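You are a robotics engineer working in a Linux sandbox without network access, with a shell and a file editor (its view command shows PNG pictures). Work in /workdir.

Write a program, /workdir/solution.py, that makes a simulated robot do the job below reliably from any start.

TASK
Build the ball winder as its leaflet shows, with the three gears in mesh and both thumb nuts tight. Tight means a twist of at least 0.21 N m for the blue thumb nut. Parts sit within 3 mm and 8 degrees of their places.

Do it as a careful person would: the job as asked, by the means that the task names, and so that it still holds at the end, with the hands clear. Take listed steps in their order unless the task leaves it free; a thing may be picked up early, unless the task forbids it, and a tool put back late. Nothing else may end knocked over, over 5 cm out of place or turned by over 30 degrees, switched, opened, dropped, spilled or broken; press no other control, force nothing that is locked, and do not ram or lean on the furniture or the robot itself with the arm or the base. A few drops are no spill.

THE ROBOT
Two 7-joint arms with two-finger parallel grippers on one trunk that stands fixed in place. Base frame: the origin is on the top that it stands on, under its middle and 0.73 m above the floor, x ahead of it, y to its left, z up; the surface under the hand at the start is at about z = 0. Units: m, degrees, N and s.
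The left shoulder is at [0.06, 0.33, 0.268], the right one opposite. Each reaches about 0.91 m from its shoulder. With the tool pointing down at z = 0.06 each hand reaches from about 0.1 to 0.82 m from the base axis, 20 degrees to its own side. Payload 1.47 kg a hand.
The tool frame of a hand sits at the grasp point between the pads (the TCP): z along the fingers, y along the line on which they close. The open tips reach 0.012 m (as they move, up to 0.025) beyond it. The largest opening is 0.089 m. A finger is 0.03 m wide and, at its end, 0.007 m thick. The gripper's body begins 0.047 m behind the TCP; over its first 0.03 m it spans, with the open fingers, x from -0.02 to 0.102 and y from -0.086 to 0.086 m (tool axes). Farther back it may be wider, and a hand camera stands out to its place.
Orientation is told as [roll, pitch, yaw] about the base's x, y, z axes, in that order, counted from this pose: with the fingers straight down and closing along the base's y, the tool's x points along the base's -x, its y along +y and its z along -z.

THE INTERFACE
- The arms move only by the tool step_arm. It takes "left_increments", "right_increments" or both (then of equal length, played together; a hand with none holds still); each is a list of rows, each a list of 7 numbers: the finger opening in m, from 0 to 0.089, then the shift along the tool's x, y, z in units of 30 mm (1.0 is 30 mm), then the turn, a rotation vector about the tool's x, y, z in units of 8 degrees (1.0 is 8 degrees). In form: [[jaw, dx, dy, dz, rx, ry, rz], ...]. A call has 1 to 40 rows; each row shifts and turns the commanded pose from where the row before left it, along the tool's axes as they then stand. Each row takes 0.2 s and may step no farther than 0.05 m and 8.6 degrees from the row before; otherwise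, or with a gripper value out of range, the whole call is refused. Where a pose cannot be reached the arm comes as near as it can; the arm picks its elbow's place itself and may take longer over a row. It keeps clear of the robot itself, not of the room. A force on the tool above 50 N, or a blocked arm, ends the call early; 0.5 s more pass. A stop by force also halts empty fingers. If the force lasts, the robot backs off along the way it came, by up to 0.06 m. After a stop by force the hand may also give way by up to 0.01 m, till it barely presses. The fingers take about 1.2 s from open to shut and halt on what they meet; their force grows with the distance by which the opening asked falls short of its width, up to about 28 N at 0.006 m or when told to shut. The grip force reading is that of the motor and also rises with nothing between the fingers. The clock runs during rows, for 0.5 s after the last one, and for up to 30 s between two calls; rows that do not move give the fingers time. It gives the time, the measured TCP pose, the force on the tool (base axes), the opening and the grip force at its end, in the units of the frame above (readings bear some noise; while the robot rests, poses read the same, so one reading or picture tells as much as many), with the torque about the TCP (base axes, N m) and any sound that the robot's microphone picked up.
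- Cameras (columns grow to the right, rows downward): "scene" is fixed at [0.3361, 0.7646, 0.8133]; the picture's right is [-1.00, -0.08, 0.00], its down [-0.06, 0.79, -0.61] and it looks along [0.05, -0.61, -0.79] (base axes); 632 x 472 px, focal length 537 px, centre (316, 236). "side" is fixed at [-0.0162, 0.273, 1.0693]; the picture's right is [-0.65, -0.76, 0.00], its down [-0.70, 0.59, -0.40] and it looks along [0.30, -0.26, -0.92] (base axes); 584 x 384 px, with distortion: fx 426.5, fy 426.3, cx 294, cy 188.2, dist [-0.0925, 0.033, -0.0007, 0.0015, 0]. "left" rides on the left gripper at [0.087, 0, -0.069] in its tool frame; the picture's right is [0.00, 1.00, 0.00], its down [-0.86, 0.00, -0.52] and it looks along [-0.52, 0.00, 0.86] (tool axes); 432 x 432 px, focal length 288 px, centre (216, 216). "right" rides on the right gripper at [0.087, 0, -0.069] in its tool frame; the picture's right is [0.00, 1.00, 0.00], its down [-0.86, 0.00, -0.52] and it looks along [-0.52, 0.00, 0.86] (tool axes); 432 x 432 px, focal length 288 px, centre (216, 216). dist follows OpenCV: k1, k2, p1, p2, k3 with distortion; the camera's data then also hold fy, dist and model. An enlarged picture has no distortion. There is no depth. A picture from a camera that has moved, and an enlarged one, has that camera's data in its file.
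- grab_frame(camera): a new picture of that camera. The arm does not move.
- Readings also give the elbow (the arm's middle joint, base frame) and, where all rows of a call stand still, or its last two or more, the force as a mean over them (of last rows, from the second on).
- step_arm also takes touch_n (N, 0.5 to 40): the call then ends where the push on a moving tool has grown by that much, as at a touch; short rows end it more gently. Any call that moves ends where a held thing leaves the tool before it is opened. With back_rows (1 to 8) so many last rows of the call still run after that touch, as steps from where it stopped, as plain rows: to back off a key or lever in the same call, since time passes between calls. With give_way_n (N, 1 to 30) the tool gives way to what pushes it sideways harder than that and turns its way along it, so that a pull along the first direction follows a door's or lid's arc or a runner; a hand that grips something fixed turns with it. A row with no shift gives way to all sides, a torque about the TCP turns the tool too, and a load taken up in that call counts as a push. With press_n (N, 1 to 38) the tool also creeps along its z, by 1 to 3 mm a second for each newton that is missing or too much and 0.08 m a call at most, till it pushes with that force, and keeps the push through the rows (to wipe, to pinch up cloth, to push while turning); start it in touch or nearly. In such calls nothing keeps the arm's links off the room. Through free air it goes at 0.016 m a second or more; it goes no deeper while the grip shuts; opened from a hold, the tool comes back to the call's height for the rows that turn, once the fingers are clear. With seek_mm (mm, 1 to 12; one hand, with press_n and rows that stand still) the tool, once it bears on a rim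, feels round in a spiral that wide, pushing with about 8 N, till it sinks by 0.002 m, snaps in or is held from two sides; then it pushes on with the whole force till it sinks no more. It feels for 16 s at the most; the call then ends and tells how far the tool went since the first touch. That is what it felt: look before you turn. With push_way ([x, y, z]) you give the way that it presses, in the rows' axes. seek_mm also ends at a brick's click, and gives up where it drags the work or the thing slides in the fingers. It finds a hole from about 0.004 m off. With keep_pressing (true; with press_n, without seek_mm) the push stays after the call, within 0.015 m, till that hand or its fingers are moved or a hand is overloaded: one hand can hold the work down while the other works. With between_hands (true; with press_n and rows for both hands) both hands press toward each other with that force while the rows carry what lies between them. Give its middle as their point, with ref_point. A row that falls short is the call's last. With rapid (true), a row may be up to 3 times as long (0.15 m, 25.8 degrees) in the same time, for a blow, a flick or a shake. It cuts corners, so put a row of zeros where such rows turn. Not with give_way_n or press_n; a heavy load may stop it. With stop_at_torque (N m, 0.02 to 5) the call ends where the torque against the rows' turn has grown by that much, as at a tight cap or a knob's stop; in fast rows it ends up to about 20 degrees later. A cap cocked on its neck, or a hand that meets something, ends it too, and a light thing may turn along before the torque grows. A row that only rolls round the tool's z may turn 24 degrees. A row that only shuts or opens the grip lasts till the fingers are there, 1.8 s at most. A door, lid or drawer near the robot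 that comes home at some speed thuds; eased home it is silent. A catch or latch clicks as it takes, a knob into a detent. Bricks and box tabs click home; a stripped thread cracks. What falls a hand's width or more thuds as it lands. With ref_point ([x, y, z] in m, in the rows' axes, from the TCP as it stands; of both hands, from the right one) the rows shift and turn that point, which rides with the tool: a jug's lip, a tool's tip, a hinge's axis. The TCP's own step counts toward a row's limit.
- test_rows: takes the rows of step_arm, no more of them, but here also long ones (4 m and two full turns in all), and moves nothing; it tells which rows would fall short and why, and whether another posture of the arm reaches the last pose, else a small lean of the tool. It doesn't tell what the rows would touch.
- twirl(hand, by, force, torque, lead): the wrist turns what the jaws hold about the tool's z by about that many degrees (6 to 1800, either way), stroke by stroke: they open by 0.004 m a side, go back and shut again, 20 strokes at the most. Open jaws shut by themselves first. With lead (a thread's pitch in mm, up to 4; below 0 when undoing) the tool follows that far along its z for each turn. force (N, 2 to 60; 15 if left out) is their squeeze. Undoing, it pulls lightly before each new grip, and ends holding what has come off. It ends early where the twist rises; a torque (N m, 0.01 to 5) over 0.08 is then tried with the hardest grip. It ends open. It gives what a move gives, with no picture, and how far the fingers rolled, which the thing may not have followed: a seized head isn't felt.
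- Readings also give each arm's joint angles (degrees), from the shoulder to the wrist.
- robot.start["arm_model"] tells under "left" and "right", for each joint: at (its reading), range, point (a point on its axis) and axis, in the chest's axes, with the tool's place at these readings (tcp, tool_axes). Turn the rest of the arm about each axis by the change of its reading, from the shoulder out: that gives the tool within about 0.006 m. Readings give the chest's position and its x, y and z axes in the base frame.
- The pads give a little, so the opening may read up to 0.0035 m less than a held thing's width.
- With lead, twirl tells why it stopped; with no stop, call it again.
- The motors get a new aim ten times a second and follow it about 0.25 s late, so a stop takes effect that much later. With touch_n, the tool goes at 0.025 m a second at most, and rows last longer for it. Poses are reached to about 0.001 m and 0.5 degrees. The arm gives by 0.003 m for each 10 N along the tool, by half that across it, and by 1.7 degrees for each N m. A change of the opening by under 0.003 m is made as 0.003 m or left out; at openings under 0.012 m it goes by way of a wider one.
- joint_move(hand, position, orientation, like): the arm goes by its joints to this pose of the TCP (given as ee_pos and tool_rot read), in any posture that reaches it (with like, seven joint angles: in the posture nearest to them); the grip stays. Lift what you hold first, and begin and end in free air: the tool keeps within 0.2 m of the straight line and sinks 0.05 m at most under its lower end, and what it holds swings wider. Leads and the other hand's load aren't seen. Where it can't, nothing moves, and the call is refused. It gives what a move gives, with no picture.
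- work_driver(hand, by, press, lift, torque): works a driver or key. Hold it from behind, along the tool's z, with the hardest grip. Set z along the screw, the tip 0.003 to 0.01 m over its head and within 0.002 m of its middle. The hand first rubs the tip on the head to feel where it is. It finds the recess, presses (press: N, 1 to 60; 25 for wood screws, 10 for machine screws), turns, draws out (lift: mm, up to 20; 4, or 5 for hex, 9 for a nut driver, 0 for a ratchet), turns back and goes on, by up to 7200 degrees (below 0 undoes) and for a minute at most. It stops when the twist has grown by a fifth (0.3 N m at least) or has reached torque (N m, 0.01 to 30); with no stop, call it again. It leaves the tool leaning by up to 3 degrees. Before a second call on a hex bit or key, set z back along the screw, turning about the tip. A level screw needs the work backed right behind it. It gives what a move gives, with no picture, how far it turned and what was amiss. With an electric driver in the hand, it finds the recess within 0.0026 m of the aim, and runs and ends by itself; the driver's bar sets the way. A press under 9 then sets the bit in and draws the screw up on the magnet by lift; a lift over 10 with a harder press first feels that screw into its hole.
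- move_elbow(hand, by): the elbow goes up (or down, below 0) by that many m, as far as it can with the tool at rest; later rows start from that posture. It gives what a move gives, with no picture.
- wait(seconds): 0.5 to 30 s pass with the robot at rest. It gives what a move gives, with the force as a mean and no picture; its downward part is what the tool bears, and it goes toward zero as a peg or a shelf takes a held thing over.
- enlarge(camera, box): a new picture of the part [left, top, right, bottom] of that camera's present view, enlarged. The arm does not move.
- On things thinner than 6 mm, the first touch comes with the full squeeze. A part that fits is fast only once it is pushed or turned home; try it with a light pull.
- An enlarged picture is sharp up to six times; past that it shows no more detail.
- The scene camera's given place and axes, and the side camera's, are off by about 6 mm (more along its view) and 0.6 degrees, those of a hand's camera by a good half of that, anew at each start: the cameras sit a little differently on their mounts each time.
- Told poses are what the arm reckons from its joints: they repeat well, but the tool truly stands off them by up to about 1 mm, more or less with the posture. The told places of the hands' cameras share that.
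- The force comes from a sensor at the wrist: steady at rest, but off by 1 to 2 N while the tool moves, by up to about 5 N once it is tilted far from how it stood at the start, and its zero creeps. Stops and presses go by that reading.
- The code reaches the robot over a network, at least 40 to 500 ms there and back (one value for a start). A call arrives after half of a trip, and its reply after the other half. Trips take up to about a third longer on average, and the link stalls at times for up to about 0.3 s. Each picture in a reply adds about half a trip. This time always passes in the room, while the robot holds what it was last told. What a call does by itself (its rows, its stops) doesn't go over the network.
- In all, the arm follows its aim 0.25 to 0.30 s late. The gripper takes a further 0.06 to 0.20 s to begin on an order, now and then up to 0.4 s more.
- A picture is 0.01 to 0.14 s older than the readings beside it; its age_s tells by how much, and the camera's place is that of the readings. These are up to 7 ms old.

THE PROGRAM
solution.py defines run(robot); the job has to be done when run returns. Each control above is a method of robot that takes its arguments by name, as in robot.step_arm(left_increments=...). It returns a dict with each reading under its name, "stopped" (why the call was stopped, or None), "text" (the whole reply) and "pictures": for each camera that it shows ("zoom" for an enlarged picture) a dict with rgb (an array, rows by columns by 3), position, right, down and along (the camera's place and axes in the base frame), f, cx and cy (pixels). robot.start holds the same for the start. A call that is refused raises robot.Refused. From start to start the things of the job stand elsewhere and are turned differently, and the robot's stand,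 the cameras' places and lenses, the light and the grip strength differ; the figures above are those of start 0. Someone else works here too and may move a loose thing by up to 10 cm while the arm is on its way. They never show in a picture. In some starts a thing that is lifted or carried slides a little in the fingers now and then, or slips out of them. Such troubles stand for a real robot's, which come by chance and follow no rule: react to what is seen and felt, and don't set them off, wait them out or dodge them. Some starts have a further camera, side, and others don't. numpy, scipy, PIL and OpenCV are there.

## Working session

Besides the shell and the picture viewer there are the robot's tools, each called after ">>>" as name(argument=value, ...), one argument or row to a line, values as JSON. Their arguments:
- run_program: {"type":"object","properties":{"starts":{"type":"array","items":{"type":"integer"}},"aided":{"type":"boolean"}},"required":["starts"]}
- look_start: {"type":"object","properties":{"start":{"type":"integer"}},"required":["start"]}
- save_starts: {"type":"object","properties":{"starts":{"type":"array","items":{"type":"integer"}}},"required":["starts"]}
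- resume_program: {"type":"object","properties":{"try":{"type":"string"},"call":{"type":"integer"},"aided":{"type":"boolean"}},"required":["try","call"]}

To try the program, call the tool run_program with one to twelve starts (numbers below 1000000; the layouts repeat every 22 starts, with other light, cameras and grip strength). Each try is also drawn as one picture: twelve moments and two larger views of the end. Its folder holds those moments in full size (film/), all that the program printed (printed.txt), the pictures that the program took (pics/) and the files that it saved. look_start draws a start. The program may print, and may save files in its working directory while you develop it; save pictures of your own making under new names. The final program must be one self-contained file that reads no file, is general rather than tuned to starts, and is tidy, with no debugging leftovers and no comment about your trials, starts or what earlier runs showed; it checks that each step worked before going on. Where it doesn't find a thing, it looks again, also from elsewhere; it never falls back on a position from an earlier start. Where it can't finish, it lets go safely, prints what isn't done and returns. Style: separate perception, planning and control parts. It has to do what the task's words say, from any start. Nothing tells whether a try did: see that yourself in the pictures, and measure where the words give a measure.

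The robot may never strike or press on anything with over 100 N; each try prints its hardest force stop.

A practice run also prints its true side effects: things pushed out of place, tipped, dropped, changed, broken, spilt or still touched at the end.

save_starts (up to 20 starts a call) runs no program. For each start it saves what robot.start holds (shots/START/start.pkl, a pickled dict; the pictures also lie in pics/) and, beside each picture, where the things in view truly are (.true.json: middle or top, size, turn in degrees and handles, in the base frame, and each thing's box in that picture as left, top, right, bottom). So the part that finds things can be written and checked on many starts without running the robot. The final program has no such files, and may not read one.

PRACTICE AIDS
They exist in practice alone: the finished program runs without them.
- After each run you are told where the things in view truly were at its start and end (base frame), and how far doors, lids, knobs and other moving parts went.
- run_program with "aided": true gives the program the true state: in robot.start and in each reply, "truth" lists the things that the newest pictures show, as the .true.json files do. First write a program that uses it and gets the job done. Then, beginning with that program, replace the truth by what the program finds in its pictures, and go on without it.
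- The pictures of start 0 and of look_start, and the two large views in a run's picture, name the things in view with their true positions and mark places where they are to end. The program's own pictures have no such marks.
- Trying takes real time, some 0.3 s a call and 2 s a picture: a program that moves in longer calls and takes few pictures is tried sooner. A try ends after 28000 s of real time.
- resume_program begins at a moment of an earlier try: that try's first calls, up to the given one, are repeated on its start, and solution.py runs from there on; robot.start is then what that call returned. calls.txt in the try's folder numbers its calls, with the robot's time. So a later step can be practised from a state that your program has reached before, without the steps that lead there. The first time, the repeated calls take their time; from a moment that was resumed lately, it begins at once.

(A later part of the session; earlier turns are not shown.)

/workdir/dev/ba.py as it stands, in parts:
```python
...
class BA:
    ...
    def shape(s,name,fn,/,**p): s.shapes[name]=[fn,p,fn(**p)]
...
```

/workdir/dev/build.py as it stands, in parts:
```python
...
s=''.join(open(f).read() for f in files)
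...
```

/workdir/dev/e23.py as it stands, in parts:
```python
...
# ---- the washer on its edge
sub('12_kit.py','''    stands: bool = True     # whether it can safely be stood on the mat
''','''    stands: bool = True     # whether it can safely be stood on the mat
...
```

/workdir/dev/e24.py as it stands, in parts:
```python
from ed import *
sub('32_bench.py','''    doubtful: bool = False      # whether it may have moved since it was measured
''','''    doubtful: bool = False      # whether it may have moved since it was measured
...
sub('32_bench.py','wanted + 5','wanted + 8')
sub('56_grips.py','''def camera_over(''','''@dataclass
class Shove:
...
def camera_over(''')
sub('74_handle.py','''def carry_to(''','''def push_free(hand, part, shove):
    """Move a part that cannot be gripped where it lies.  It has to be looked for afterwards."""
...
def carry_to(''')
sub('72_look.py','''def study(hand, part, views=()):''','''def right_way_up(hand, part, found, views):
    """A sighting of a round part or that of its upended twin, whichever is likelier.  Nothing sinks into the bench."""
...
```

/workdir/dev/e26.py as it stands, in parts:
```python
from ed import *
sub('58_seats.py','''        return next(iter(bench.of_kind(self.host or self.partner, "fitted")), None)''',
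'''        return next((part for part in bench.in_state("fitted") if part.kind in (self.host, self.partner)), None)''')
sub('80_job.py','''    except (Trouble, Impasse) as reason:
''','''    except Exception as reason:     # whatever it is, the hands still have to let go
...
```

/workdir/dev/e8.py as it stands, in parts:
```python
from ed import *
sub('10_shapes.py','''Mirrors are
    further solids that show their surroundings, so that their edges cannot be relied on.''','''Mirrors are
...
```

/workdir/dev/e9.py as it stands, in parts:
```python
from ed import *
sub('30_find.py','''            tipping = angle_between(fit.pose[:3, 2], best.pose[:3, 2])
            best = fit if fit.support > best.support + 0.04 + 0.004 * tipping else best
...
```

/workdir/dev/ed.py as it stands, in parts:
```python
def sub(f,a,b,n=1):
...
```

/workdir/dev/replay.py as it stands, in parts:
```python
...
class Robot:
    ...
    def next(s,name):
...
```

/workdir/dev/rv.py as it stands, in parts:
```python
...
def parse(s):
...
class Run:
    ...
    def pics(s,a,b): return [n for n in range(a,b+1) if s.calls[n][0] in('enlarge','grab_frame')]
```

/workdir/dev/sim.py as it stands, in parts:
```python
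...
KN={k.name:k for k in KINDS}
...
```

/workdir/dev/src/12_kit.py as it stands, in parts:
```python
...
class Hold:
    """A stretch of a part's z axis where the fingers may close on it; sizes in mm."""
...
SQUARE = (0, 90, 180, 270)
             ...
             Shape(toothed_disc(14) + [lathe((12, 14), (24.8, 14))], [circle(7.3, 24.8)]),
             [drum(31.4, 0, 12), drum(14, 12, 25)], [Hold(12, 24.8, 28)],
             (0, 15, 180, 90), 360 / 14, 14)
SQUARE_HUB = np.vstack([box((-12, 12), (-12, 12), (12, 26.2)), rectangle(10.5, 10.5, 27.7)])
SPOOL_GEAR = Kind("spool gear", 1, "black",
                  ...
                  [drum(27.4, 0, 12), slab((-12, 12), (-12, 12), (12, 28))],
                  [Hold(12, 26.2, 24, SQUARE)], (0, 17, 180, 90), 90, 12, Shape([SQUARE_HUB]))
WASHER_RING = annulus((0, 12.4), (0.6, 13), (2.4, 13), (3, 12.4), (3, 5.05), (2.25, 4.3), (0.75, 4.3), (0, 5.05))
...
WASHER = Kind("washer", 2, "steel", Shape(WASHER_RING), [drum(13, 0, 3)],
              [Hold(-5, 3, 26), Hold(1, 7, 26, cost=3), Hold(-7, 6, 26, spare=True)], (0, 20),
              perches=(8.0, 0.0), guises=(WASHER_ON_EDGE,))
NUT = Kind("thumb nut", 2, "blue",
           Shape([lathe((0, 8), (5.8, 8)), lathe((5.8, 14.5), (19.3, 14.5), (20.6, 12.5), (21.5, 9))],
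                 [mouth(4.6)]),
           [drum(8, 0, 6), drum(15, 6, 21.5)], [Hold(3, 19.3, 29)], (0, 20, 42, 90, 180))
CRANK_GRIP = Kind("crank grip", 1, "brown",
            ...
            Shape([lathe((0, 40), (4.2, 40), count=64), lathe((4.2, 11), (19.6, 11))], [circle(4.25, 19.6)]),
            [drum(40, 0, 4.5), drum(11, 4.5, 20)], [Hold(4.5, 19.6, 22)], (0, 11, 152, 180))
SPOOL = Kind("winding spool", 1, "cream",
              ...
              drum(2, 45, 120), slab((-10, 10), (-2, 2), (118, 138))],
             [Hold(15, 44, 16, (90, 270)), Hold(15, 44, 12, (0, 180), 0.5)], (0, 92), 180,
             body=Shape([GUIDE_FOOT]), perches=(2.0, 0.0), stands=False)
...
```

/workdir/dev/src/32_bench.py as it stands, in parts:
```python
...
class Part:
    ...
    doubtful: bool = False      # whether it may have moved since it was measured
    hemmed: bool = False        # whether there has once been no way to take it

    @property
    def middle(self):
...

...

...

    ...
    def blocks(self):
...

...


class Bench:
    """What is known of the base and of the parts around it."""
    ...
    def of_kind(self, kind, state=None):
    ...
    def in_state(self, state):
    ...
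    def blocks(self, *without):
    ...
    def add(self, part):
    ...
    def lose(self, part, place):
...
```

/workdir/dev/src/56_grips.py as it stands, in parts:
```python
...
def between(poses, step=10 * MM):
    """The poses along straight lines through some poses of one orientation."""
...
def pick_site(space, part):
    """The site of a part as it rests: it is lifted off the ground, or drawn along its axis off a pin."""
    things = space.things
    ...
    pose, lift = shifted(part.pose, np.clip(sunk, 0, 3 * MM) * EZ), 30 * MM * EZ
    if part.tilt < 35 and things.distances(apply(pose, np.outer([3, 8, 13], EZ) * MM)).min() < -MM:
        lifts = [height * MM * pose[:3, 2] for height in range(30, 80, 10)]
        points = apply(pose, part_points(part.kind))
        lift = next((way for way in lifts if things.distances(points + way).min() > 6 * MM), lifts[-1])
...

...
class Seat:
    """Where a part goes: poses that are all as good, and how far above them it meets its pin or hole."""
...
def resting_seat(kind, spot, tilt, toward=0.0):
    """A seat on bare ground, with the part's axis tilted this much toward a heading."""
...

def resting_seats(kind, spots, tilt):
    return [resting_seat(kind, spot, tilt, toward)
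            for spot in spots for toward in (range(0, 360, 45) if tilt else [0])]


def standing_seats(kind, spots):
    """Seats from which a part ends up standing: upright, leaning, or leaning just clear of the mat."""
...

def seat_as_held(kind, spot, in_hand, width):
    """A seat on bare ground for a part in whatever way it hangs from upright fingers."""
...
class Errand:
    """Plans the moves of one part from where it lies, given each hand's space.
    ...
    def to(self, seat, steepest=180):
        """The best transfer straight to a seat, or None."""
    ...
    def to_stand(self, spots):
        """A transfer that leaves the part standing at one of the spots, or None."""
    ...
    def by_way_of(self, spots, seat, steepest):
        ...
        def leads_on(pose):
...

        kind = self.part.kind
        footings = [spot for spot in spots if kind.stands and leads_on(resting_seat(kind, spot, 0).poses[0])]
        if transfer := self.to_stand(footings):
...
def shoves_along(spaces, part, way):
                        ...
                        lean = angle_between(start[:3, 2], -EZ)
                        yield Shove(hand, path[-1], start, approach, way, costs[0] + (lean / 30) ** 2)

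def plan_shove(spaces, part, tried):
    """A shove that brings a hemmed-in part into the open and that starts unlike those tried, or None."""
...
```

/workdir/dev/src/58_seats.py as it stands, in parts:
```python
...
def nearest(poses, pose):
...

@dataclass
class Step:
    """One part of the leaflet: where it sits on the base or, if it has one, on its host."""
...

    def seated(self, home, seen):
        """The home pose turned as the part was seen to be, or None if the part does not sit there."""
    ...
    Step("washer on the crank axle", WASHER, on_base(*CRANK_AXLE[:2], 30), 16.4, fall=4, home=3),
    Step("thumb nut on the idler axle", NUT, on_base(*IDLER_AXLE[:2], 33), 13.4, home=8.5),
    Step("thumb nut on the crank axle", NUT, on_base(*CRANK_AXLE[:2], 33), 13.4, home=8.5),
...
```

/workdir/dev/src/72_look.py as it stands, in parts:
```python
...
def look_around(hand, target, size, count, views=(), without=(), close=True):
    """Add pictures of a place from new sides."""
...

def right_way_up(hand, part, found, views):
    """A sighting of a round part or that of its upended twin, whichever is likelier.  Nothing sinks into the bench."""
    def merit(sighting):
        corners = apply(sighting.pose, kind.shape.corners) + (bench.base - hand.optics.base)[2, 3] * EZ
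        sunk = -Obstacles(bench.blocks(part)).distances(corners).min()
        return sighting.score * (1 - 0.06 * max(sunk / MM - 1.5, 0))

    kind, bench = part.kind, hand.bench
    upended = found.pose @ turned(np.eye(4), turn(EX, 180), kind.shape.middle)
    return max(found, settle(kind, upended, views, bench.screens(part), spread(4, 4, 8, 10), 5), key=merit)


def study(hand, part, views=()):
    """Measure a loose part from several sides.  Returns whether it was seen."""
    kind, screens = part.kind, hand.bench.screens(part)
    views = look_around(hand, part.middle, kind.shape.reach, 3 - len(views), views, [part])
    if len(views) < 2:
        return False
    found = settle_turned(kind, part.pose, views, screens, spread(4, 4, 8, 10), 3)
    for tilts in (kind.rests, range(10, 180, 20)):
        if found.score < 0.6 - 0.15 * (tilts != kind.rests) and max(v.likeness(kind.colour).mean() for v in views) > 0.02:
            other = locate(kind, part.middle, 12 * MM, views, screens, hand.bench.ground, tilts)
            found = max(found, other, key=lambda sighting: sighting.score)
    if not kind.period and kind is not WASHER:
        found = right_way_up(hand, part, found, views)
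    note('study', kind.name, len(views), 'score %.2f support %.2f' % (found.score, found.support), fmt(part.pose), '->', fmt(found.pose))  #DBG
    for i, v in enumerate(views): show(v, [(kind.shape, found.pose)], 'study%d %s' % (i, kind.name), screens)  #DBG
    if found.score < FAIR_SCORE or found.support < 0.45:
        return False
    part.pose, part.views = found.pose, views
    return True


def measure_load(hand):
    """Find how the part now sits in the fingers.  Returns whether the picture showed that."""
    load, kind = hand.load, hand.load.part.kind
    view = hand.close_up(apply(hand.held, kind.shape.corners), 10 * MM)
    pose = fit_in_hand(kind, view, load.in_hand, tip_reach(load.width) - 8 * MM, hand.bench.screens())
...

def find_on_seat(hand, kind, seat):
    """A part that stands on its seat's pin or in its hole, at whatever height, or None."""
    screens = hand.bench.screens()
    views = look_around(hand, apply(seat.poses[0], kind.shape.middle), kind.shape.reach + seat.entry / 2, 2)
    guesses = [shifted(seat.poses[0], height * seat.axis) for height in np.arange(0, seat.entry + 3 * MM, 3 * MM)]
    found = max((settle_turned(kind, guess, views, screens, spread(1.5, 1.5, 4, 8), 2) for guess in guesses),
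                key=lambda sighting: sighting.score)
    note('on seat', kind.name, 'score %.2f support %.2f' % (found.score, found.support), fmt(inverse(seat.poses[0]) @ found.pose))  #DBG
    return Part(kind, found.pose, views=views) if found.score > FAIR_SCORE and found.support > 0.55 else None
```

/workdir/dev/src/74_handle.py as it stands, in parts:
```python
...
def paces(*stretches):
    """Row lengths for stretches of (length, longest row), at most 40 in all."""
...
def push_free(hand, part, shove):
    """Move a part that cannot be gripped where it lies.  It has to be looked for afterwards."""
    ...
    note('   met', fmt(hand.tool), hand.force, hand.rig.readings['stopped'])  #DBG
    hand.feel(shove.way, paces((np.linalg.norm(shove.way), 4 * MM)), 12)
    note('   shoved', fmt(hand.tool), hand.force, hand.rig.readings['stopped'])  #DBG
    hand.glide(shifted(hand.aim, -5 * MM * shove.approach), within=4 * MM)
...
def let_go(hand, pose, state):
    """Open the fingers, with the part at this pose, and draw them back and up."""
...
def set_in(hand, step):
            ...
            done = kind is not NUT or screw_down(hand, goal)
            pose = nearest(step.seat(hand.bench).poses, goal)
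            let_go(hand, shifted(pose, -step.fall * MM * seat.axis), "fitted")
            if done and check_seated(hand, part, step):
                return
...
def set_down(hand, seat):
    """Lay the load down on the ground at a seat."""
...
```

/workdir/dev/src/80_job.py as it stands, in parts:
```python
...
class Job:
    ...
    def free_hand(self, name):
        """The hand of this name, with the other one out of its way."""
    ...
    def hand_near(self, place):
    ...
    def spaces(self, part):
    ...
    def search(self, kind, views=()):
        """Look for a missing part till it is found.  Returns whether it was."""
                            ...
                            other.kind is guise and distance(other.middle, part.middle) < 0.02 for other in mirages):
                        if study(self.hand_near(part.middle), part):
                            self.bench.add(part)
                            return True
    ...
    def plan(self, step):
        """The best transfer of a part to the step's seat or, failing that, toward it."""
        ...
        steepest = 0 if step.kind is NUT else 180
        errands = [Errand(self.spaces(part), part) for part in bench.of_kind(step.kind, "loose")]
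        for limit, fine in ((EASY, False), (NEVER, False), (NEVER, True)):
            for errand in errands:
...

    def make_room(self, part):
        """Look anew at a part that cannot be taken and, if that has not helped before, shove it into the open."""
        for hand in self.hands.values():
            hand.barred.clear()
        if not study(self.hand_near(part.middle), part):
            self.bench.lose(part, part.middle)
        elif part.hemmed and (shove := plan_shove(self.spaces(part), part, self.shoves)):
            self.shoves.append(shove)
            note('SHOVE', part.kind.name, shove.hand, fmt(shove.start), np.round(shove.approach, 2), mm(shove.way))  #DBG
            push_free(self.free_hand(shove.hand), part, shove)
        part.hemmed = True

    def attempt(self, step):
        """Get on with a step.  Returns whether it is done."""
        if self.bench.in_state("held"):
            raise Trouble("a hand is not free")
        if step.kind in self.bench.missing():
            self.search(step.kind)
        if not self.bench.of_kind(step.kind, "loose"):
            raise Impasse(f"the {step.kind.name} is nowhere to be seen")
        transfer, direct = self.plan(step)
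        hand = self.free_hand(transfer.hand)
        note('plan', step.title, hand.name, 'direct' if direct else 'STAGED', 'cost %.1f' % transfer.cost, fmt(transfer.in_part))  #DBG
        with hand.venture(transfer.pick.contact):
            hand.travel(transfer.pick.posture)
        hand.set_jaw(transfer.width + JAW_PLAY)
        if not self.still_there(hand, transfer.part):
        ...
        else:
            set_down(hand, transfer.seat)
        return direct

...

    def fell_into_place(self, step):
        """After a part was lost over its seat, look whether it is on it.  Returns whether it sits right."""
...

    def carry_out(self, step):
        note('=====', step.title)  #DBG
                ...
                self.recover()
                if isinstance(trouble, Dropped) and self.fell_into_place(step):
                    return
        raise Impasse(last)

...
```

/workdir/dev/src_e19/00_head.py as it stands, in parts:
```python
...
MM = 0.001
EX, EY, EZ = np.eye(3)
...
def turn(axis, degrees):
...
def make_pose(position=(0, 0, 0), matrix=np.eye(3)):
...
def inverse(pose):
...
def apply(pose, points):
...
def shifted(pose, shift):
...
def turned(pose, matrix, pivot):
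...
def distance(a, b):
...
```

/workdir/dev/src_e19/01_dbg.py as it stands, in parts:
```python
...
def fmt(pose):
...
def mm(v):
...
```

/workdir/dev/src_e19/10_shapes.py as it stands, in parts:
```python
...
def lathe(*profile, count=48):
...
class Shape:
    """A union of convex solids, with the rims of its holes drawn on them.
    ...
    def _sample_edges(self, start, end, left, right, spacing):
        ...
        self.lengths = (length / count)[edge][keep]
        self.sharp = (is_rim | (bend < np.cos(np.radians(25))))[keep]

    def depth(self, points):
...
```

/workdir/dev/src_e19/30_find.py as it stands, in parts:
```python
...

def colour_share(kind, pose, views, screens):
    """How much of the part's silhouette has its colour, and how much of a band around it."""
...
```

```bash
cd /workdir/dev; cp -r src src_e26; cat > e27.py <<'E'
from ed import *
# rims
sub('10_shapes.py','''        self.sharp = (is_rim | (bend < np.cos(np.radians(25))))[keep]
''','''        self.on_rim, self.sharp = is_rim[keep], (is_rim | (bend < np.cos(np.radians(25))))[keep]
''')
sub('30_find.py','''def colour_share(kind, pose, views, screens):''','''def hole_evidence(shape, pose, views, screens):
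    """From -1 to 1: how well the views show the holes that they ought to."""
    met = []
    for view in views:
        edges = expected_edges(view, shape, pose, screens_before(view, shape, pose, screens))
        if shape.on_rim[edges.index].any():
            confidence = find_edges(view, edges, max(2.0, 0.8 * MM * view.scale(pose[:3, 3])))[1]
            met += list(confidence[shape.on_rim[edges.index]])
    return (2 * sum(met) - len(met)) / (len(met) + 20)


def colour_share(kind, pose, views, screens):''')
between('72_look.py','def right_way_up','def measure_load','''def right_way_up(hand, part, found, views):
    """A sighting of a round part or that of its upended twin: the one whose holes show and that does not sink in."""
    def merit(sighting):
        corners = apply(sighting.pose, kind.shape.corners) + (bench.base - hand.optics.base)[2, 3] * EZ
        sunk = -Obstacles(bench.blocks(part)).distances(corners).min()
        holes = hole_evidence(kind.shape, sighting.pose, views, screens)
        note('   twin %.2f sunk %.1f holes %.2f' % (sighting.score, sunk / MM, holes), fmt(sighting.pose))  #DBG
        return sighting.score * (1 + 0.3 * holes - 0.06 * max(sunk / MM - 1.5, 0))

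    kind, bench, screens = part.kind, hand.bench, hand.bench.screens(part)
    upended = found.pose @ turned(np.eye(4), turn(EX, 180), kind.shape.middle)
    return max(found, settle(kind, upended, views, screens, spread(4, 4, 8, 10), 5), key=merit)


def study(hand, part, views=(), least=FAIR_SCORE):
    """Measure a loose part from several sides.  Returns whether it was seen, with at least this score."""
    kind, screens = part.kind, hand.bench.screens(part)
    views = look_around(hand, part.middle, kind.shape.reach, 3 - len(views), views, [part])
    if len(views) < 2:
        return False
    found = settle_turned(kind, part.pose, views, screens, spread(4, 4, 8, 10), 3)
    if max(view.likeness(kind.colour).mean() for view in views) > 0.02:
        for tilts, enough in ((kind.rests, 0.6), (range(10, 180, 20), GOOD_SCORE)):
            if found.score < enough:
                other = locate(kind, part.middle, 12 * MM, views, screens, hand.bench.ground, tilts)
                found = max(found, other, key=lambda sighting: sighting.score)
    if not kind.period and kind is not WASHER:
        found = right_way_up(hand, part, found, views)
    note('study', kind.name, len(views), 'score %.2f support %.2f' % (found.score, found.support), fmt(part.pose), '->', fmt(found.pose))  #DBG
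    for i, v in enumerate(views): show(v, [(kind.shape, found.pose)], 'study%d %s' % (i, kind.name), screens)  #DBG
    if found.score < least or found.support < 0.45:
        return False
    part.pose, part.views = found.pose, views
    return True


''')
between('72_look.py','def find_on_seat',None,'''def find_on_seat(hand, kind, seat):
    """A part that is caught on its seat's pin or in its hole, at whatever height and however cocked, or None."""
    def best_of(guesses):
        return max((settle_turned(kind, guess, views, screens, spread(1.5, 1.5, 4, 8), 2) for guess in guesses),
                   key=lambda sighting: sighting.score)

    screens = hand.bench.screens()
    views = look_around(hand, apply(seat.poses[0], kind.shape.middle), kind.shape.reach + seat.entry / 2, 3)
    found = best_of(shifted(seat.poses[0], height * seat.axis) for height in np.arange(0, seat.entry + 3 * MM, 3 * MM))
    for _ in range(2):
        if found.support < 0.65:
            found = best_of(turned(found.pose, turn(turn(EZ, angle) @ EX, 12), found.pose[:3, 3])
                            for angle in range(0, 360, 60))
    note('on seat', kind.name, 'score %.2f support %.2f' % (found.score, found.support), fmt(inverse(seat.poses[0]) @ found.pose))  #DBG
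    return Part(kind, found.pose, views=views) if found.score > FAIR_SCORE and found.support > 0.55 else None
''')
# kit
sub('12_kit.py','''Shape([lathe((0, 8), (5.8, 8)), lathe((5.8, 14.5)''','''Shape([lathe((0, 8.6), (5.8, 8.6)), lathe((5.8, 14.5)''')
sub('12_kit.py','''[drum(8, 0, 6), drum(15, 6, 21.5)]''','''[drum(9, 0, 6), drum(15, 6, 21.5)]''')
sub('12_kit.py','''Hold(15, 44, 12, (0, 180), 0.5)], (0, 92), 180,''','''Hold(15, 44, 12, (0, 180), 0.5)], (0, 90), 180,''')
sub('12_kit.py','''[drum(31.4, 0, 12), drum(14, 12, 25)], [Hold(12, 24.8, 28)],
             (0, 15''','''[drum(31.4, 0, 12), drum(14, 12, 25)],
             [Hold(12, 24.8, 28), Hold(0, 12, 61.5, tuple(np.arange(14) * 360 / 14), cost=8)],
             (0, 15''')
sub('12_kit.py','''[Hold(12, 26.2, 24, SQUARE)], (0, 17, 180, 90), 90, 12, Shape([SQUARE_HUB]))''','''[Hold(12, 26.2, 24, SQUARE), Hold(0, 12, 53.2, tuple(range(15, 360, 30)), cost=8)],
                  (0, 17, 180, 90), 90, 12, Shape([SQUARE_HUB]))''')
sub('12_kit.py','''[drum(40, 0, 4.5), drum(11, 4.5, 20)], [Hold(4.5, 19.6, 22)], (0, 11, 152, 180))''','''[drum(40, 0, 4.5), drum(11, 4.5, 20)], [Hold(4.5, 19.6, 22), Hold(-4, 8, 80, cost=8)], (0, 11, 152, 180))''')
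sub('58_seats.py','13.4, home=8.5)','13.4, home=7.6)',n=2)
# seats
sub('56_grips.py','''def resting_seats(kind, spots, tilt):
    return [resting_seat(kind, spot, tilt, toward)
            for spot in spots for toward in (range(0, 360, 45) if tilt else [0])]
''','''def resting_seats(kind, spots, tilt):
    """Such seats for all headings; a part that lies has one for each of its unlike sides."""
    seats = [resting_seat(kind, spot, tilt, toward) for spot in spots for toward in range(0, 360 if tilt else 1, 45)]
    sides = int(max(kind.period, 90) / 90) if tilt in kind.lies else 1
    return [Seat(seat.poses[side::sides], seat.entry, seat.axis) for seat in seats for side in range(sides)]
''')
sub('56_grips.py','''def seat_as_held(''','''def tipping_seats(kind, spots):
    """Seats from which a part that was upside down topples toward upright, the most upright first."""
    return [seat for tilt in (60, 75, 90, 105) for fall in (0, 12 * MM)
            for seat in resting_seats(kind, [spot + fall * EZ for spot in spots], tilt)]


def seat_as_held(''')
between('56_grips.py','''        kind = self.part.kind
        footings''','''@dataclass
class Shove''','''        def fresh(seats):
            return [seat for seat in seats if not any(np.allclose(seat.poses[0], pose) for pose in self.part.stopovers)]

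        kind = self.part.kind
        if self.part.tilt > 120:
            return next(filter(None, map(self.to, tipping_seats(kind, spots[:2]))), None)
        footings = [spot for spot in spots if kind.stands and leads_on(resting_seat(kind, spot, 0).poses[0])]
        if transfer := self.to_stand(footings):
            return transfer
        for tilt in sorted(kind.lies, key=lambda tilt: abs(tilt - self.part.tilt)):
            for transfer in itertools.islice(filter(None, map(self.to, fresh(resting_seats(kind, spots, tilt)))), 24):
                pose = transfer.seat.poses[0]
                if leads_on(pose) or Errand(self.spaces, Part(kind, pose)).to_stand(footings[:1]):
                    return transfer
        return None


''')
sub('32_bench.py','''    hemmed: bool = False        # whether there has once been no way to take it
''','''    hemmed: bool = False        # whether there has once been no way to take it
    stopovers: list = field(default_factory=list)   # where it has been laid down on the way to its seat
''')
sub('56_grips.py','''    if part.tilt < 35 and things.distances(apply(pose, np.outer([3, 8, 13], EZ) * MM)).min() < -MM:
        lifts = [height * MM * pose[:3, 2] for height in range(30, 80, 10)]
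''','''    bore = things.distances(apply(pose, np.outer([3, 8, 13], EZ) * MM)).min(0)
    if part.tilt < 35 and bore.min() < -MM:
        lifts = [height * MM * things.blocks[bore.argmin()].pose[:3, 2] for height in range(30, 80, 10)]
''')
sub('56_grips.py','it is lifted off the ground, or drawn along its axis off a pin.','it is lifted off the ground, or drawn off a pin.')
sub('56_grips.py','''costs[0] + (lean / 30) ** 2)''','''costs[0] + (lean / 30) ** 2 - 5 * approach[2])''')
sub('74_handle.py','''    hand.feel(shove.way, paces((np.linalg.norm(shove.way), 4 * MM)), 12)
''','''    if shove.approach[2] < 0:
        down = (hand.aim[:3, :3].T @ shove.approach).tolist()
        hand.step([hand.aim] * 5 + hand.line_to(shifted(hand.aim, shove.way), 0.015), press_n=4, push_way=down)
        hand.aim = hand.tool
    else:
        hand.feel(shove.way, paces((np.linalg.norm(shove.way), 4 * MM)), 12)
''')
# job
sub('80_job.py','''if study(self.hand_near(part.middle), part):
                            self.bench.add(part)''','''if study(self.hand_near(part.middle), part, least=FAIR_SCORE if guise is kind else GOOD_SCORE):
                            self.bench.add(part)''')
sub('80_job.py','''        errands = [Errand(self.spaces(part), part) for part in bench.of_kind(step.kind, "loose")]
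''','''        parts = bench.of_kind(step.kind, "loose")
        on_seat = [part for part in parts if distance(part.middle[:2], seat.poses[0][:2, 3]) < 20 * MM]
        errands = [Errand(self.spaces(part), part) for part in on_seat or parts]
''')
between('80_job.py','    def make_room','    def attempt','''    def make_room(self, part):
        """Look anew at a part that cannot be taken and at its neighbours; the next time, shove it into the open."""
        for hand in self.hands.values():
            hand.barred.clear()
        neighbours = [other for other in self.bench.in_state("loose") if other is not part and not part.hemmed
                      and cdist(other.outline, part.outline).min() < 0.04]
        for other in [part] + neighbours:
            if not study(self.hand_near(other.middle), other):
                self.bench.lose(other, other.middle)
                self.search(other.kind)
        if part.hemmed and part in self.bench.parts and (shove := plan_shove(self.spaces(part), part, self.shoves)):
            self.shoves.append(shove)
            note('SHOVE', part.kind.name, shove.hand, fmt(shove.start), np.round(shove.approach, 2), mm(shove.way))  #DBG
            push_free(self.free_hand(shove.hand), part, shove)
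        part.hemmed = True

    def already_in_place(self, step):
        """Whether a part that got away has ended up right on the step's seat."""
        for part in self.bench.of_kind(step.kind, "loose") if step.kind is not NUT else ():
            pose = step.seated(step.home_pose(self.bench, part.pose), part.pose)
            if pose is not None and part.views:
                part.pose, part.state = pose, "fitted"
                return True
        return False

''')
sub('80_job.py','''        transfer, direct = self.plan(step)
''','''        if self.already_in_place(step):
            return True
        transfer, direct = self.plan(step)
''')
sub('80_job.py','''            set_down(hand, transfer.seat)
''','''            transfer.part.stopovers.append(transfer.seat.poses[0])
            set_down(hand, transfer.seat)
''')
between('80_job.py','    def fell_into_place','    def carry_out','''    def check_seat(self, step):
        """After a part was lost over its seat, look whether it is caught there."""
        bench, kind = self.bench, step.kind
        home, place = step.home_pose(bench, np.eye(4)), bench.traces[kind.name]
        if distance(place[:2], home[:2, 3]) < 0.06:
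            if part := find_on_seat(self.hand_near(place), kind, Seat([home], step.entry * MM, home[:3, 2])):
                bench.add(part)

''')
sub('80_job.py','''                if isinstance(trouble, Dropped) and self.fell_into_place(step):
                    return
''','''                if isinstance(trouble, Dropped):
                    self.check_seat(step)
''')
sub('58_seats.py','''    def seated(self, home, seen):''','''    def home_pose(self, bench, like):
        """Where the part ends up once it is let go: of the poses that look alike, the nearest to one."""
        return nearest(self.seat(bench).poses, like) @ make_pose(-self.fall * MM * EZ)

    def seated(self, home, seen):''')
sub('74_handle.py','''            pose = nearest(step.seat(hand.bench).poses, goal)
            let_go(hand, shifted(pose, -step.fall * MM * seat.axis), "fitted")
''','''            let_go(hand, step.home_pose(hand.bench, goal), "fitted")
''')
E
python3 e27.py; python3 build.py; cat > t75.py <<'E'
from sim import *
import sys
def note(*a): print('   ',*a)
def show(*a): pass
class H:
    def __init__(s,b,o): s.bench,s.optics=b,o
for run in sys.argv[1:]:
    R=rv.Run(run);seen=set()
    for l in R.notes:
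        m=re.match(r'#(\d+) study ([a-z ]*?) (\d) score ([\d.]+).*-> (\(.*)',l)
        if not m or float(m[4])<0.3 or KN[m[2]].period or m[2]=='washer': continue
        n=int(m[1]);kind=KN[m[2]];p=rv.parse(m[5])
        key=(m[2],*np.round(p[:2,3]/0.05))
        if key in seen: continue
        seen.add(key)
        views=[R.view(k) for k in R.pics(n-25,n)[-int(m[3]):]]
        b=Bench();b.base=R.optics['right'].base;part=Part(kind,p)
        a=settle_turned(kind,p,views,b.screens(),spread(4,4,8,10),3)
        print(run,n,kind.name)
        f=right_way_up(H(b,views[0].optics),part,a,views)
        if f is not a: print('   FLIPPED')
E
python3 t75.py 033_start45 031_start18 033_start57 033_start50 033_start4 033_start44 2>&1 | cut -c1-100 | awk '/twin/{printf "%s %s %s %s %s tilt %s |", $2,$3,$4,$5,$6,$11; next} /FLIPPED/{printf " FLIPPED"; next} {printf "\n%s: ", $0}'
```

```text
033_start45 210 brass bush: 0.81 sunk 0.6 holes 0.60 tilt 24.58@-180 |0.28 sunk 1.7 holes -0.52 tilt 155.80@-3 |
033_start45 258 brass bush: 0.74 sunk 1.0 holes 0.83 tilt 0.12@-154 |0.21 sunk 8.6 holes -0.78 tilt 162.34@-51 |
033_start45 686 thumb nut: 0.70 sunk 3.2 holes 0.00 tilt 0.03@-177 |0.67 sunk 0.1 holes 0.67 tilt 179.35@-29 | FLIPPED
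033_start45 757 thumb nut: 0.69 sunk 0.1 holes 0.72 tilt 178.95@1 |0.72 sunk 3.4 holes 0.00 tilt 1.03@-178 |
033_start45 892 thumb nut: 0.66 sunk 0.7 holes 0.12 tilt 88.65@45 |0.56 sunk 2.1 holes -0.69 tilt 89.48@-136 |
033_start45 963 thumb nut: 0.79 sunk 0.3 holes 0.00 tilt 0.32@154 |0.69 sunk -3.2 holes -0.85 tilt 179.53@-23 |
033_start45 1416 winding spool: 0.84 sunk -0.3 holes 0.00 tilt 0.11@164 |0.56 sunk 7.8 holes -0.85 tilt 178.94@177 |
033_start45 1548 winding spool: 0.75 sunk 0.2 holes -0.10 tilt 85.24@92 |0.50 sunk -0.8 holes -0.68 tilt 91.60@-89 |
031_start18 622 thumb nut: 0.70 sunk 0.4 holes 0.22 tilt 89.03@33 |0.64 sunk 0.5 holes -0.68 tilt 89.57@-147 |
031_start18 662 thumb nut: 0.76 sunk 3.8 holes 0.00 tilt 0.32@121 |0.75 sunk 0.5 holes 0.71 tilt 179.47@-37 | FLIPPED
031_start18 754 thumb nut: 0.81 sunk 0.4 holes 0.00 tilt 0.02@-21 |0.73 sunk -3.2 holes -0.86 tilt 179.96@138 |
031_start18 841 crank grip: 0.82 sunk 0.4 holes 0.00 tilt 0.08@-55 |0.59 sunk 0.4 holes -0.83 tilt 179.70@148 |
031_start18 935 spool disc: 0.90 sunk 0.2 holes 0.79 tilt 12.66@-90 |0.91 sunk 11.3 holes 0.00 tilt 167.34@90 |
031_start18 1087 tension post: 0.69 sunk -0.6 holes 0.00 tilt 89.77@31 |0.41 sunk -0.5 holes 0.00 tilt 90.39@-149 |
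033_start57 554 thumb nut: 0.80 sunk 0.6 holes 0.79 tilt 179.61@-68 |0.82 sunk 3.6 holes 0.00 tilt 0.27@-80 |
033_start57 654 thumb nut: 0.80 sunk 0.4 holes 0.75 tilt 179.04@-19 |0.81 sunk 3.7 holes 0.00 tilt 0.59@163 |
033_start57 707 thumb nut: 0.81 sunk 0.6 holes 0.78 tilt 179.01@-32 |0.82 sunk 3.9 holes 0.00 tilt 1.31@164 |
033_start50 617 thumb nut: 0.83 sunk -0.3 holes 0.00 tilt 0.22@9 |0.75 sunk -3.8 holes -0.87 tilt 179.77@-168 |
033_start50 859 spool disc: 0.80 sunk 1.0 holes -0.28 tilt 0.55@139 |0.80 sunk 16.1 holes 0.00 tilt 179.42@-42 |
033_start50 901 spool disc: 0.92 sunk 0.5 holes 0.00 tilt 179.87@151 |0.87 sunk -14.7 holes -0.73 tilt 0.14@-32 |
033_start50 955 spool disc: 0.84 sunk 0.3 holes 0.00 tilt 179.89@-155 |0.80 sunk -5.7 holes -0.71 tilt 0.10@28 |
033_start50 1008 spool disc: 0.82 sunk 0.4 holes 0.00 tilt 179.92@175 |0.78 sunk -5.6 holes -0.72 tilt 0.06@4 |
033_start4 166 brass bush: 0.81 sunk 0.1 holes 0.56 tilt 0.21@-105 |0.21 sunk 6.2 holes -0.83 tilt 177.92@-67 |
033_start4 620 thumb nut: 0.82 sunk 0.2 holes 0.00 tilt 0.11@-51 |0.74 sunk -3.4 holes -0.87 tilt 179.90@130 |
033_start4 676 thumb nut: 0.80 sunk 0.0 holes 0.00 tilt 40.17@-175 |0.63 sunk 1.1 holes -0.24 tilt 138.76@5 |
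033_start4 728 thumb nut: 0.77 sunk 0.4 holes 0.00 tilt 0.03@123 |0.69 sunk -3.1 holes -0.86 tilt 179.94@-71 |
033_start4 809 crank grip: 0.83 sunk 0.3 holes 0.00 tilt 0.12@-68 |0.58 sunk 0.1 holes -0.84 tilt 179.90@89 |
033_start4 1028 tension post: 0.64 sunk 0.1 holes 0.00 tilt 0.07@119 |0.50 sunk -12.9 holes 0.00 tilt 179.92@-57 |
033_start44 992 tension post: 0.64 sunk 0.5 holes 0.00 tilt 90.08@49 |0.35 sunk 0.6 holes 0.00 tilt 90.20@-131 |
033_start44 1068 tension post: 0.64 sunk 0.4 holes 0.00 tilt 89.86@42 |0.36 sunk 0.6 holes 0.00 tilt 90.45@-138 |
033_start44 1118 tension post: 0.66 sunk 0.3 holes 0.00 tilt 89.84@0 |0.38 sunk 0.3 holes 0.00 tilt 90.26@-180 |
```

```bash
cd /workdir/dev; ls; ls src; wc -l src/*; ls /workdir/runs | tail -20
```

```text
ba.py
bench109.pkl
bench112.pkl
bench113.pkl
bench115.pkl
bench119.pkl
bench120.pkl
bench121.pkl
bench123.pkl
bench126.pkl
bench129.pkl
bench130.pkl
bench131.pkl
build.py
cal.pkl
col.pkl
dbg.py
e1.py
e10.py
e11.py
e12.py
e13.py
e14.py
e15.py
e16.py
e17.py
e18.py
e19.py
e2.py
e20.py
e21.py
e22.py
e23.py
e24.py
e25.py
e26.py
e27.py
e3.py
e4.py
e5.py
e6.py
e7.py
e8.py
e9.py
ed.py
gv.py
kin_test.py
lib0.py
load.py
m.png
m.py
mont.py
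mount0.pkl
mount1.pkl
o1.txt
o2.txt
par.sh
parts_fn.py
replay.py
rp.py
rv.py
sim.py
src
src_e16
src_e19
src_e26
t1.py
t10.py
t11.py
t12.py
t13.py
t14.py
t15.py
t16.py
t17.py
t18.py
t2.py
t20.py
t21.py
t22.py
t23.py
t24.py
t3.py
t30.py
t31.py
t32.py
t33.py
t34.py
t35.py
t36.py
t37.py
t38.py
t39.py
t4.py
t40.py
t41.py
t42.py
t43.py
t44.py
t45.py
t46.py
t47.py
t48.py
t49.py
t5.py
t50.py
t51.py
t52.py
t53.py
t6.py
t60.py
t61.py
t62.py
t63.py
t64.py
t65.py
t66.py
t7.py
t70.py
t71.py
t72.py
t73.py
t74.py
t75.py
t8.py
t9.py
tab.py
x_c2.py
x_c3.py
x_col.py
x_collect.py
x_drop.py
x_g.py
x_m.py
00_head.py
01_dbg.py
10_shapes.py
12_kit.py
20_view.py
24_fit.py
30_find.py
32_bench.py
50_arm.py
52_clear.py
54_route.py
56_grips.py
58_seats.py
70_hand.py
72_look.py
74_handle.py
80_job.py
    96 src/00_head.py
    52 src/01_dbg.py
   155 src/10_shapes.py
   195 src/12_kit.py
   266 src/20_view.py
   118 src/24_fit.py
   276 src/30_find.py
   127 src/32_bench.py
   115 src/50_arm.py
   116 src/52_clear.py
   173 src/54_route.py
   461 src/56_grips.py
    85 src/58_seats.py
   284 src/70_hand.py
   205 src/72_look.py
   230 src/74_handle.py
   240 src/80_job.py
  3194 total
030_start5
030_start7
031_start18
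031_start4
031_start44
031_start45
031_start50
031_start56
032_start4
032_start44
032_start45
032_start50
032_start57
032_start59
033_start4
033_start44
033_start45
033_start50
033_start57
033_start59
```

```bash
cd /workdir/dev; cat src/80_job.py
```

```text
# =============================================================================
# JOB
# =============================================================================

class Job:
    """Works through the leaflet."""
    PATIENCE = 16       # attempts at one step

    def __init__(self, robot):
        self.rig = Rig(robot)
        self.bench, self.hands = self.rig.bench, self.rig.hands
        self.shoves = []

    def free_hand(self, name):
        """The hand of this name, with the other one out of its way."""
        self.hands[name].other.park()
        return self.hands[name]

    def hand_near(self, place):
        return self.free_hand("left" if place[1] > 0 else "right")

    def spaces(self, part):
        return {name: hand.space(part) for name, hand in self.hands.items()}

    def get_ready(self):
        for hand in self.hands.values():
            hand.park()
        views = []
        for name in HANDS:
            hand = self.free_hand(name)
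            views += find_bearings(hand) + survey(hand)
        self.bench.base = hand.optics.base
        self.bench.take_stock(views)
        for kind, s, al in LOG: note('stock', kind.name, '%.2f' % s.score, fmt(s.pose), al)  #DBG
        for kind in self.bench.missing():
            self.search(kind, views)

    # ---- parts that are not where they were

    def outlooks(self, kind):
        """More and more pictures: first round where a part of this kind was last, then all over the bench."""
        place = self.bench.traces.get(kind.name)
        if place is not None:
            place = np.append(place[:2], MAT_LEVEL)
            hand = self.hand_near(place)
            yield look_around(hand, place, 0.03, 3, close=False)
            for angle in range(0, 360, 120):
                aside = place + turn(EZ, angle) @ EX * 0.11
                yield look_around(hand, aside, 0.03, 2, close=False)
        for shift in ((0, 0), (-0.06, -0.09), (0.05, 0.09)):
            for name in HANDS:
                yield survey(self.free_hand(name), shift)

    def search(self, kind, views=()):
        """Look for a missing part till it is found.  Returns whether it was."""
        note('search', kind.name)  #DBG
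        views, mirages = list(views), []
        for more in itertools.chain([[]], self.outlooks(kind)):
            views += more
            for guise in (kind, *kind.guises) if len(views) > 1 else ():
                for sighting in self.bench.candidates(guise, views)[:2]:
                    part = Part(guise, sighting.pose)
                    note('   candidate %.2f' % sighting.score, fmt(part.pose), '' if guise is kind else 'GUISE')  #DBG
                    if sighting.score > 0.15 and not any(
                            other.kind is guise and distance(other.middle, part.middle) < 0.02 for other in mirages):
                        if study(self.hand_near(part.middle), part, least=FAIR_SCORE if guise is kind else GOOD_SCORE):
                            self.bench.add(part)
                            return True
                        mirages.append(part)
        return False

    def still_there(self, hand, part):
        """From above a part, check on it and on its neighbours.  Returns whether the plan for it holds."""
        bench, wide = self.bench, hand.picture()
        gone = [other for other in bench.in_state("loose")
                if distance(other.middle, part.middle) < 0.18 and bench.gone_from(wide, other)]
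        if not gone:
            views = [hand.close_up(part.outline)] if wide.inside(wide.project(part.outline)).all() else []
            doubtful = part.doubtful or part.tilt > 2 and not part.views
            before, part.doubtful = part.pose, False
            if not doubtful and not views:
                return True
            if not doubtful and remeasure(hand, part, part.views + views):
                part.views = part.views[-3:] + views
                return distance(before[:3, 3], part.pose[:3, 3]) < 5 * MM
            if study(hand, part, views):
                return False
        for other in gone or [part]:
            note('gone', other.kind.name, fmt(other.pose)); show(wide, [other.piece], 'gone')  #DBG
            bench.lose(other, other.middle)
        for other in gone:
            self.search(other.kind)
        return False

    # ---- one step

    def plan(self, step):
        """The best transfer of a part to the step's seat or, failing that, toward it."""
        bench, seat = self.bench, step.seat(self.bench)
        steepest = 0 if step.kind is NUT else 180
        parts = bench.of_kind(step.kind, "loose")
        on_seat = [part for part in parts if distance(part.middle[:2], seat.poses[0][:2, 3]) < 20 * MM]
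        errands = [Errand(self.spaces(part), part) for part in on_seat or parts]
        for limit, fine in ((EASY, False), (NEVER, False), (NEVER, True)):
            for errand in errands:
                errand.limit, errand.fine = limit, fine
            transfers = [transfer for errand in errands if (transfer := errand.to(seat, steepest))]
            if transfers:
                return min(transfers, key=lambda transfer: transfer.cost), True
            for errand in errands:
                if transfer := errand.by_way_of(free_spots(bench, errand.part), seat, steepest):
                    return transfer, False
        for errand in errands:
            self.make_room(errand.part)
        raise Trouble(f"there is no way to take the {step.kind.name}")

    def make_room(self, part):
        """Look anew at a part that cannot be taken and at its neighbours; the next time, shove it into the open."""
        for hand in self.hands.values():
            hand.barred.clear()
        neighbours = [other for other in self.bench.in_state("loose") if other is not part and not part.hemmed
                      and cdist(other.outline, part.outline).min() < 0.04]
        for other in [part] + neighbours:
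            if not study(self.hand_near(other.middle), other):
                self.bench.lose(other, other.middle)
                self.search(other.kind)
        if part.hemmed and part in self.bench.parts and (shove := plan_shove(self.spaces(part), part, self.shoves)):
            self.shoves.append(shove)
            note('SHOVE', part.kind.name, shove.hand, fmt(shove.start), np.round(shove.approach, 2), mm(shove.way))  #DBG
            push_free(self.free_hand(shove.hand), part, shove)
        part.hemmed = True

    def already_in_place(self, step):
        """Whether a part that got away has ended up right on the step's seat."""
        for part in self.bench.of_kind(step.kind, "loose") if step.kind is not NUT else ():
            pose = step.seated(step.home_pose(self.bench, part.pose), part.pose)
            if pose is not None and part.views:
                part.pose, part.state = pose, "fitted"
                return True
        return False

    def attempt(self, step):
        """Get on with a step.  Returns whether it is done."""
        if self.bench.in_state("held"):
            raise Trouble("a hand is not free")
        if step.kind in self.bench.missing():
            self.search(step.kind)
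        if not self.bench.of_kind(step.kind, "loose"):
            raise Impasse(f"the {step.kind.name} is nowhere to be seen")
        if self.already_in_place(step):
            return True
        transfer, direct = self.plan(step)
        hand = self.free_hand(transfer.hand)
        note('plan', step.title, hand.name, 'direct' if direct else 'STAGED', 'cost %.1f' % transfer.cost, fmt(transfer.in_part))  #DBG
        with hand.venture(transfer.pick.contact):
            hand.travel(transfer.pick.posture)
        hand.set_jaw(transfer.width + JAW_PLAY)
        if not self.still_there(hand, transfer.part):
            return False
        take(hand, transfer)
        if direct:
            set_in(hand, step)
        else:
            transfer.part.stopovers.append(transfer.seat.poses[0])
            set_down(hand, transfer.seat)
        return direct

    def lay_aside(self, hand):
        """Put down what a hand holds, in a free spot."""
        load = hand.load
        kind, spots = load.part.kind, free_spots(self.bench, load.part, 6)
        seats = (standing_seats(kind, spots[:3])
                 + [seat for tilt in kind.lies for seat in resting_seats(kind, spots[:3], tilt)]
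                 + [seat_as_held(kind, spot, load.in_hand, load.width) for spot in spots])
        seat = next(filter(hand.visit, seats), None)
        if seat is None:
            raise Trouble(f"there is no room to put the {kind.name} down")
        set_down(hand, seat)

    def recover(self):
        """Leave both hands empty and up in the air."""
        for hand in self.hands.values():
            for attempt in range(4):
                try:
                    if attempt % 2:
                        hand.step_aside()
                    hand.rise()
                    if hand.load:
                        self.lay_aside(hand)
                    break
                except Trouble as trouble:
                    note('RECOVER', trouble)  #DBG
                    continue

    def check_seat(self, step):
        """After a part was lost over its seat, look whether it is caught there."""
        bench, kind = self.bench, step.kind
        home, place = step.home_pose(bench, np.eye(4)), bench.traces[kind.name]
        if distance(place[:2], home[:2, 3]) < 0.06:
            if part := find_on_seat(self.hand_near(place), kind, Seat([home], step.entry * MM, home[:3, 2])):
                bench.add(part)

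    def carry_out(self, step):
        note('=====', step.title)  #DBG
        last = "it was not got into place"
        for _ in range(self.PATIENCE):
            try:
                if self.attempt(step):
                    return
            except Trouble as trouble:
                note('TROUBLE', trouble)  #DBG
                last = str(trouble)
                self.recover()
                if isinstance(trouble, Dropped):
                    self.check_seat(step)
        raise Impasse(last)

    def stand_back(self):
        self.recover()
        for hand in self.hands.values():
            try:
                hand.park()
            except Trouble as trouble:
                print(f"The {hand.name} arm is not parked: {trouble}")


def run(robot):
    job, done = Job(robot), 0
    try:
        job.get_ready()
        for step in STEPS:
            job.carry_out(step)
            done += 1
        print("The ball winder is built.")
    except Exception as reason:     # whatever it is, the hands still have to let go
        if not isinstance(reason, (Trouble, Impasse)): import traceback; note('CRASH', traceback.format_exc()); traceback.print_exc()  #DBG
        print(f"Stopped: {reason}.  Not done: {', '.join(step.title for step in STEPS[done:])}.")
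    job.stand_back()
```

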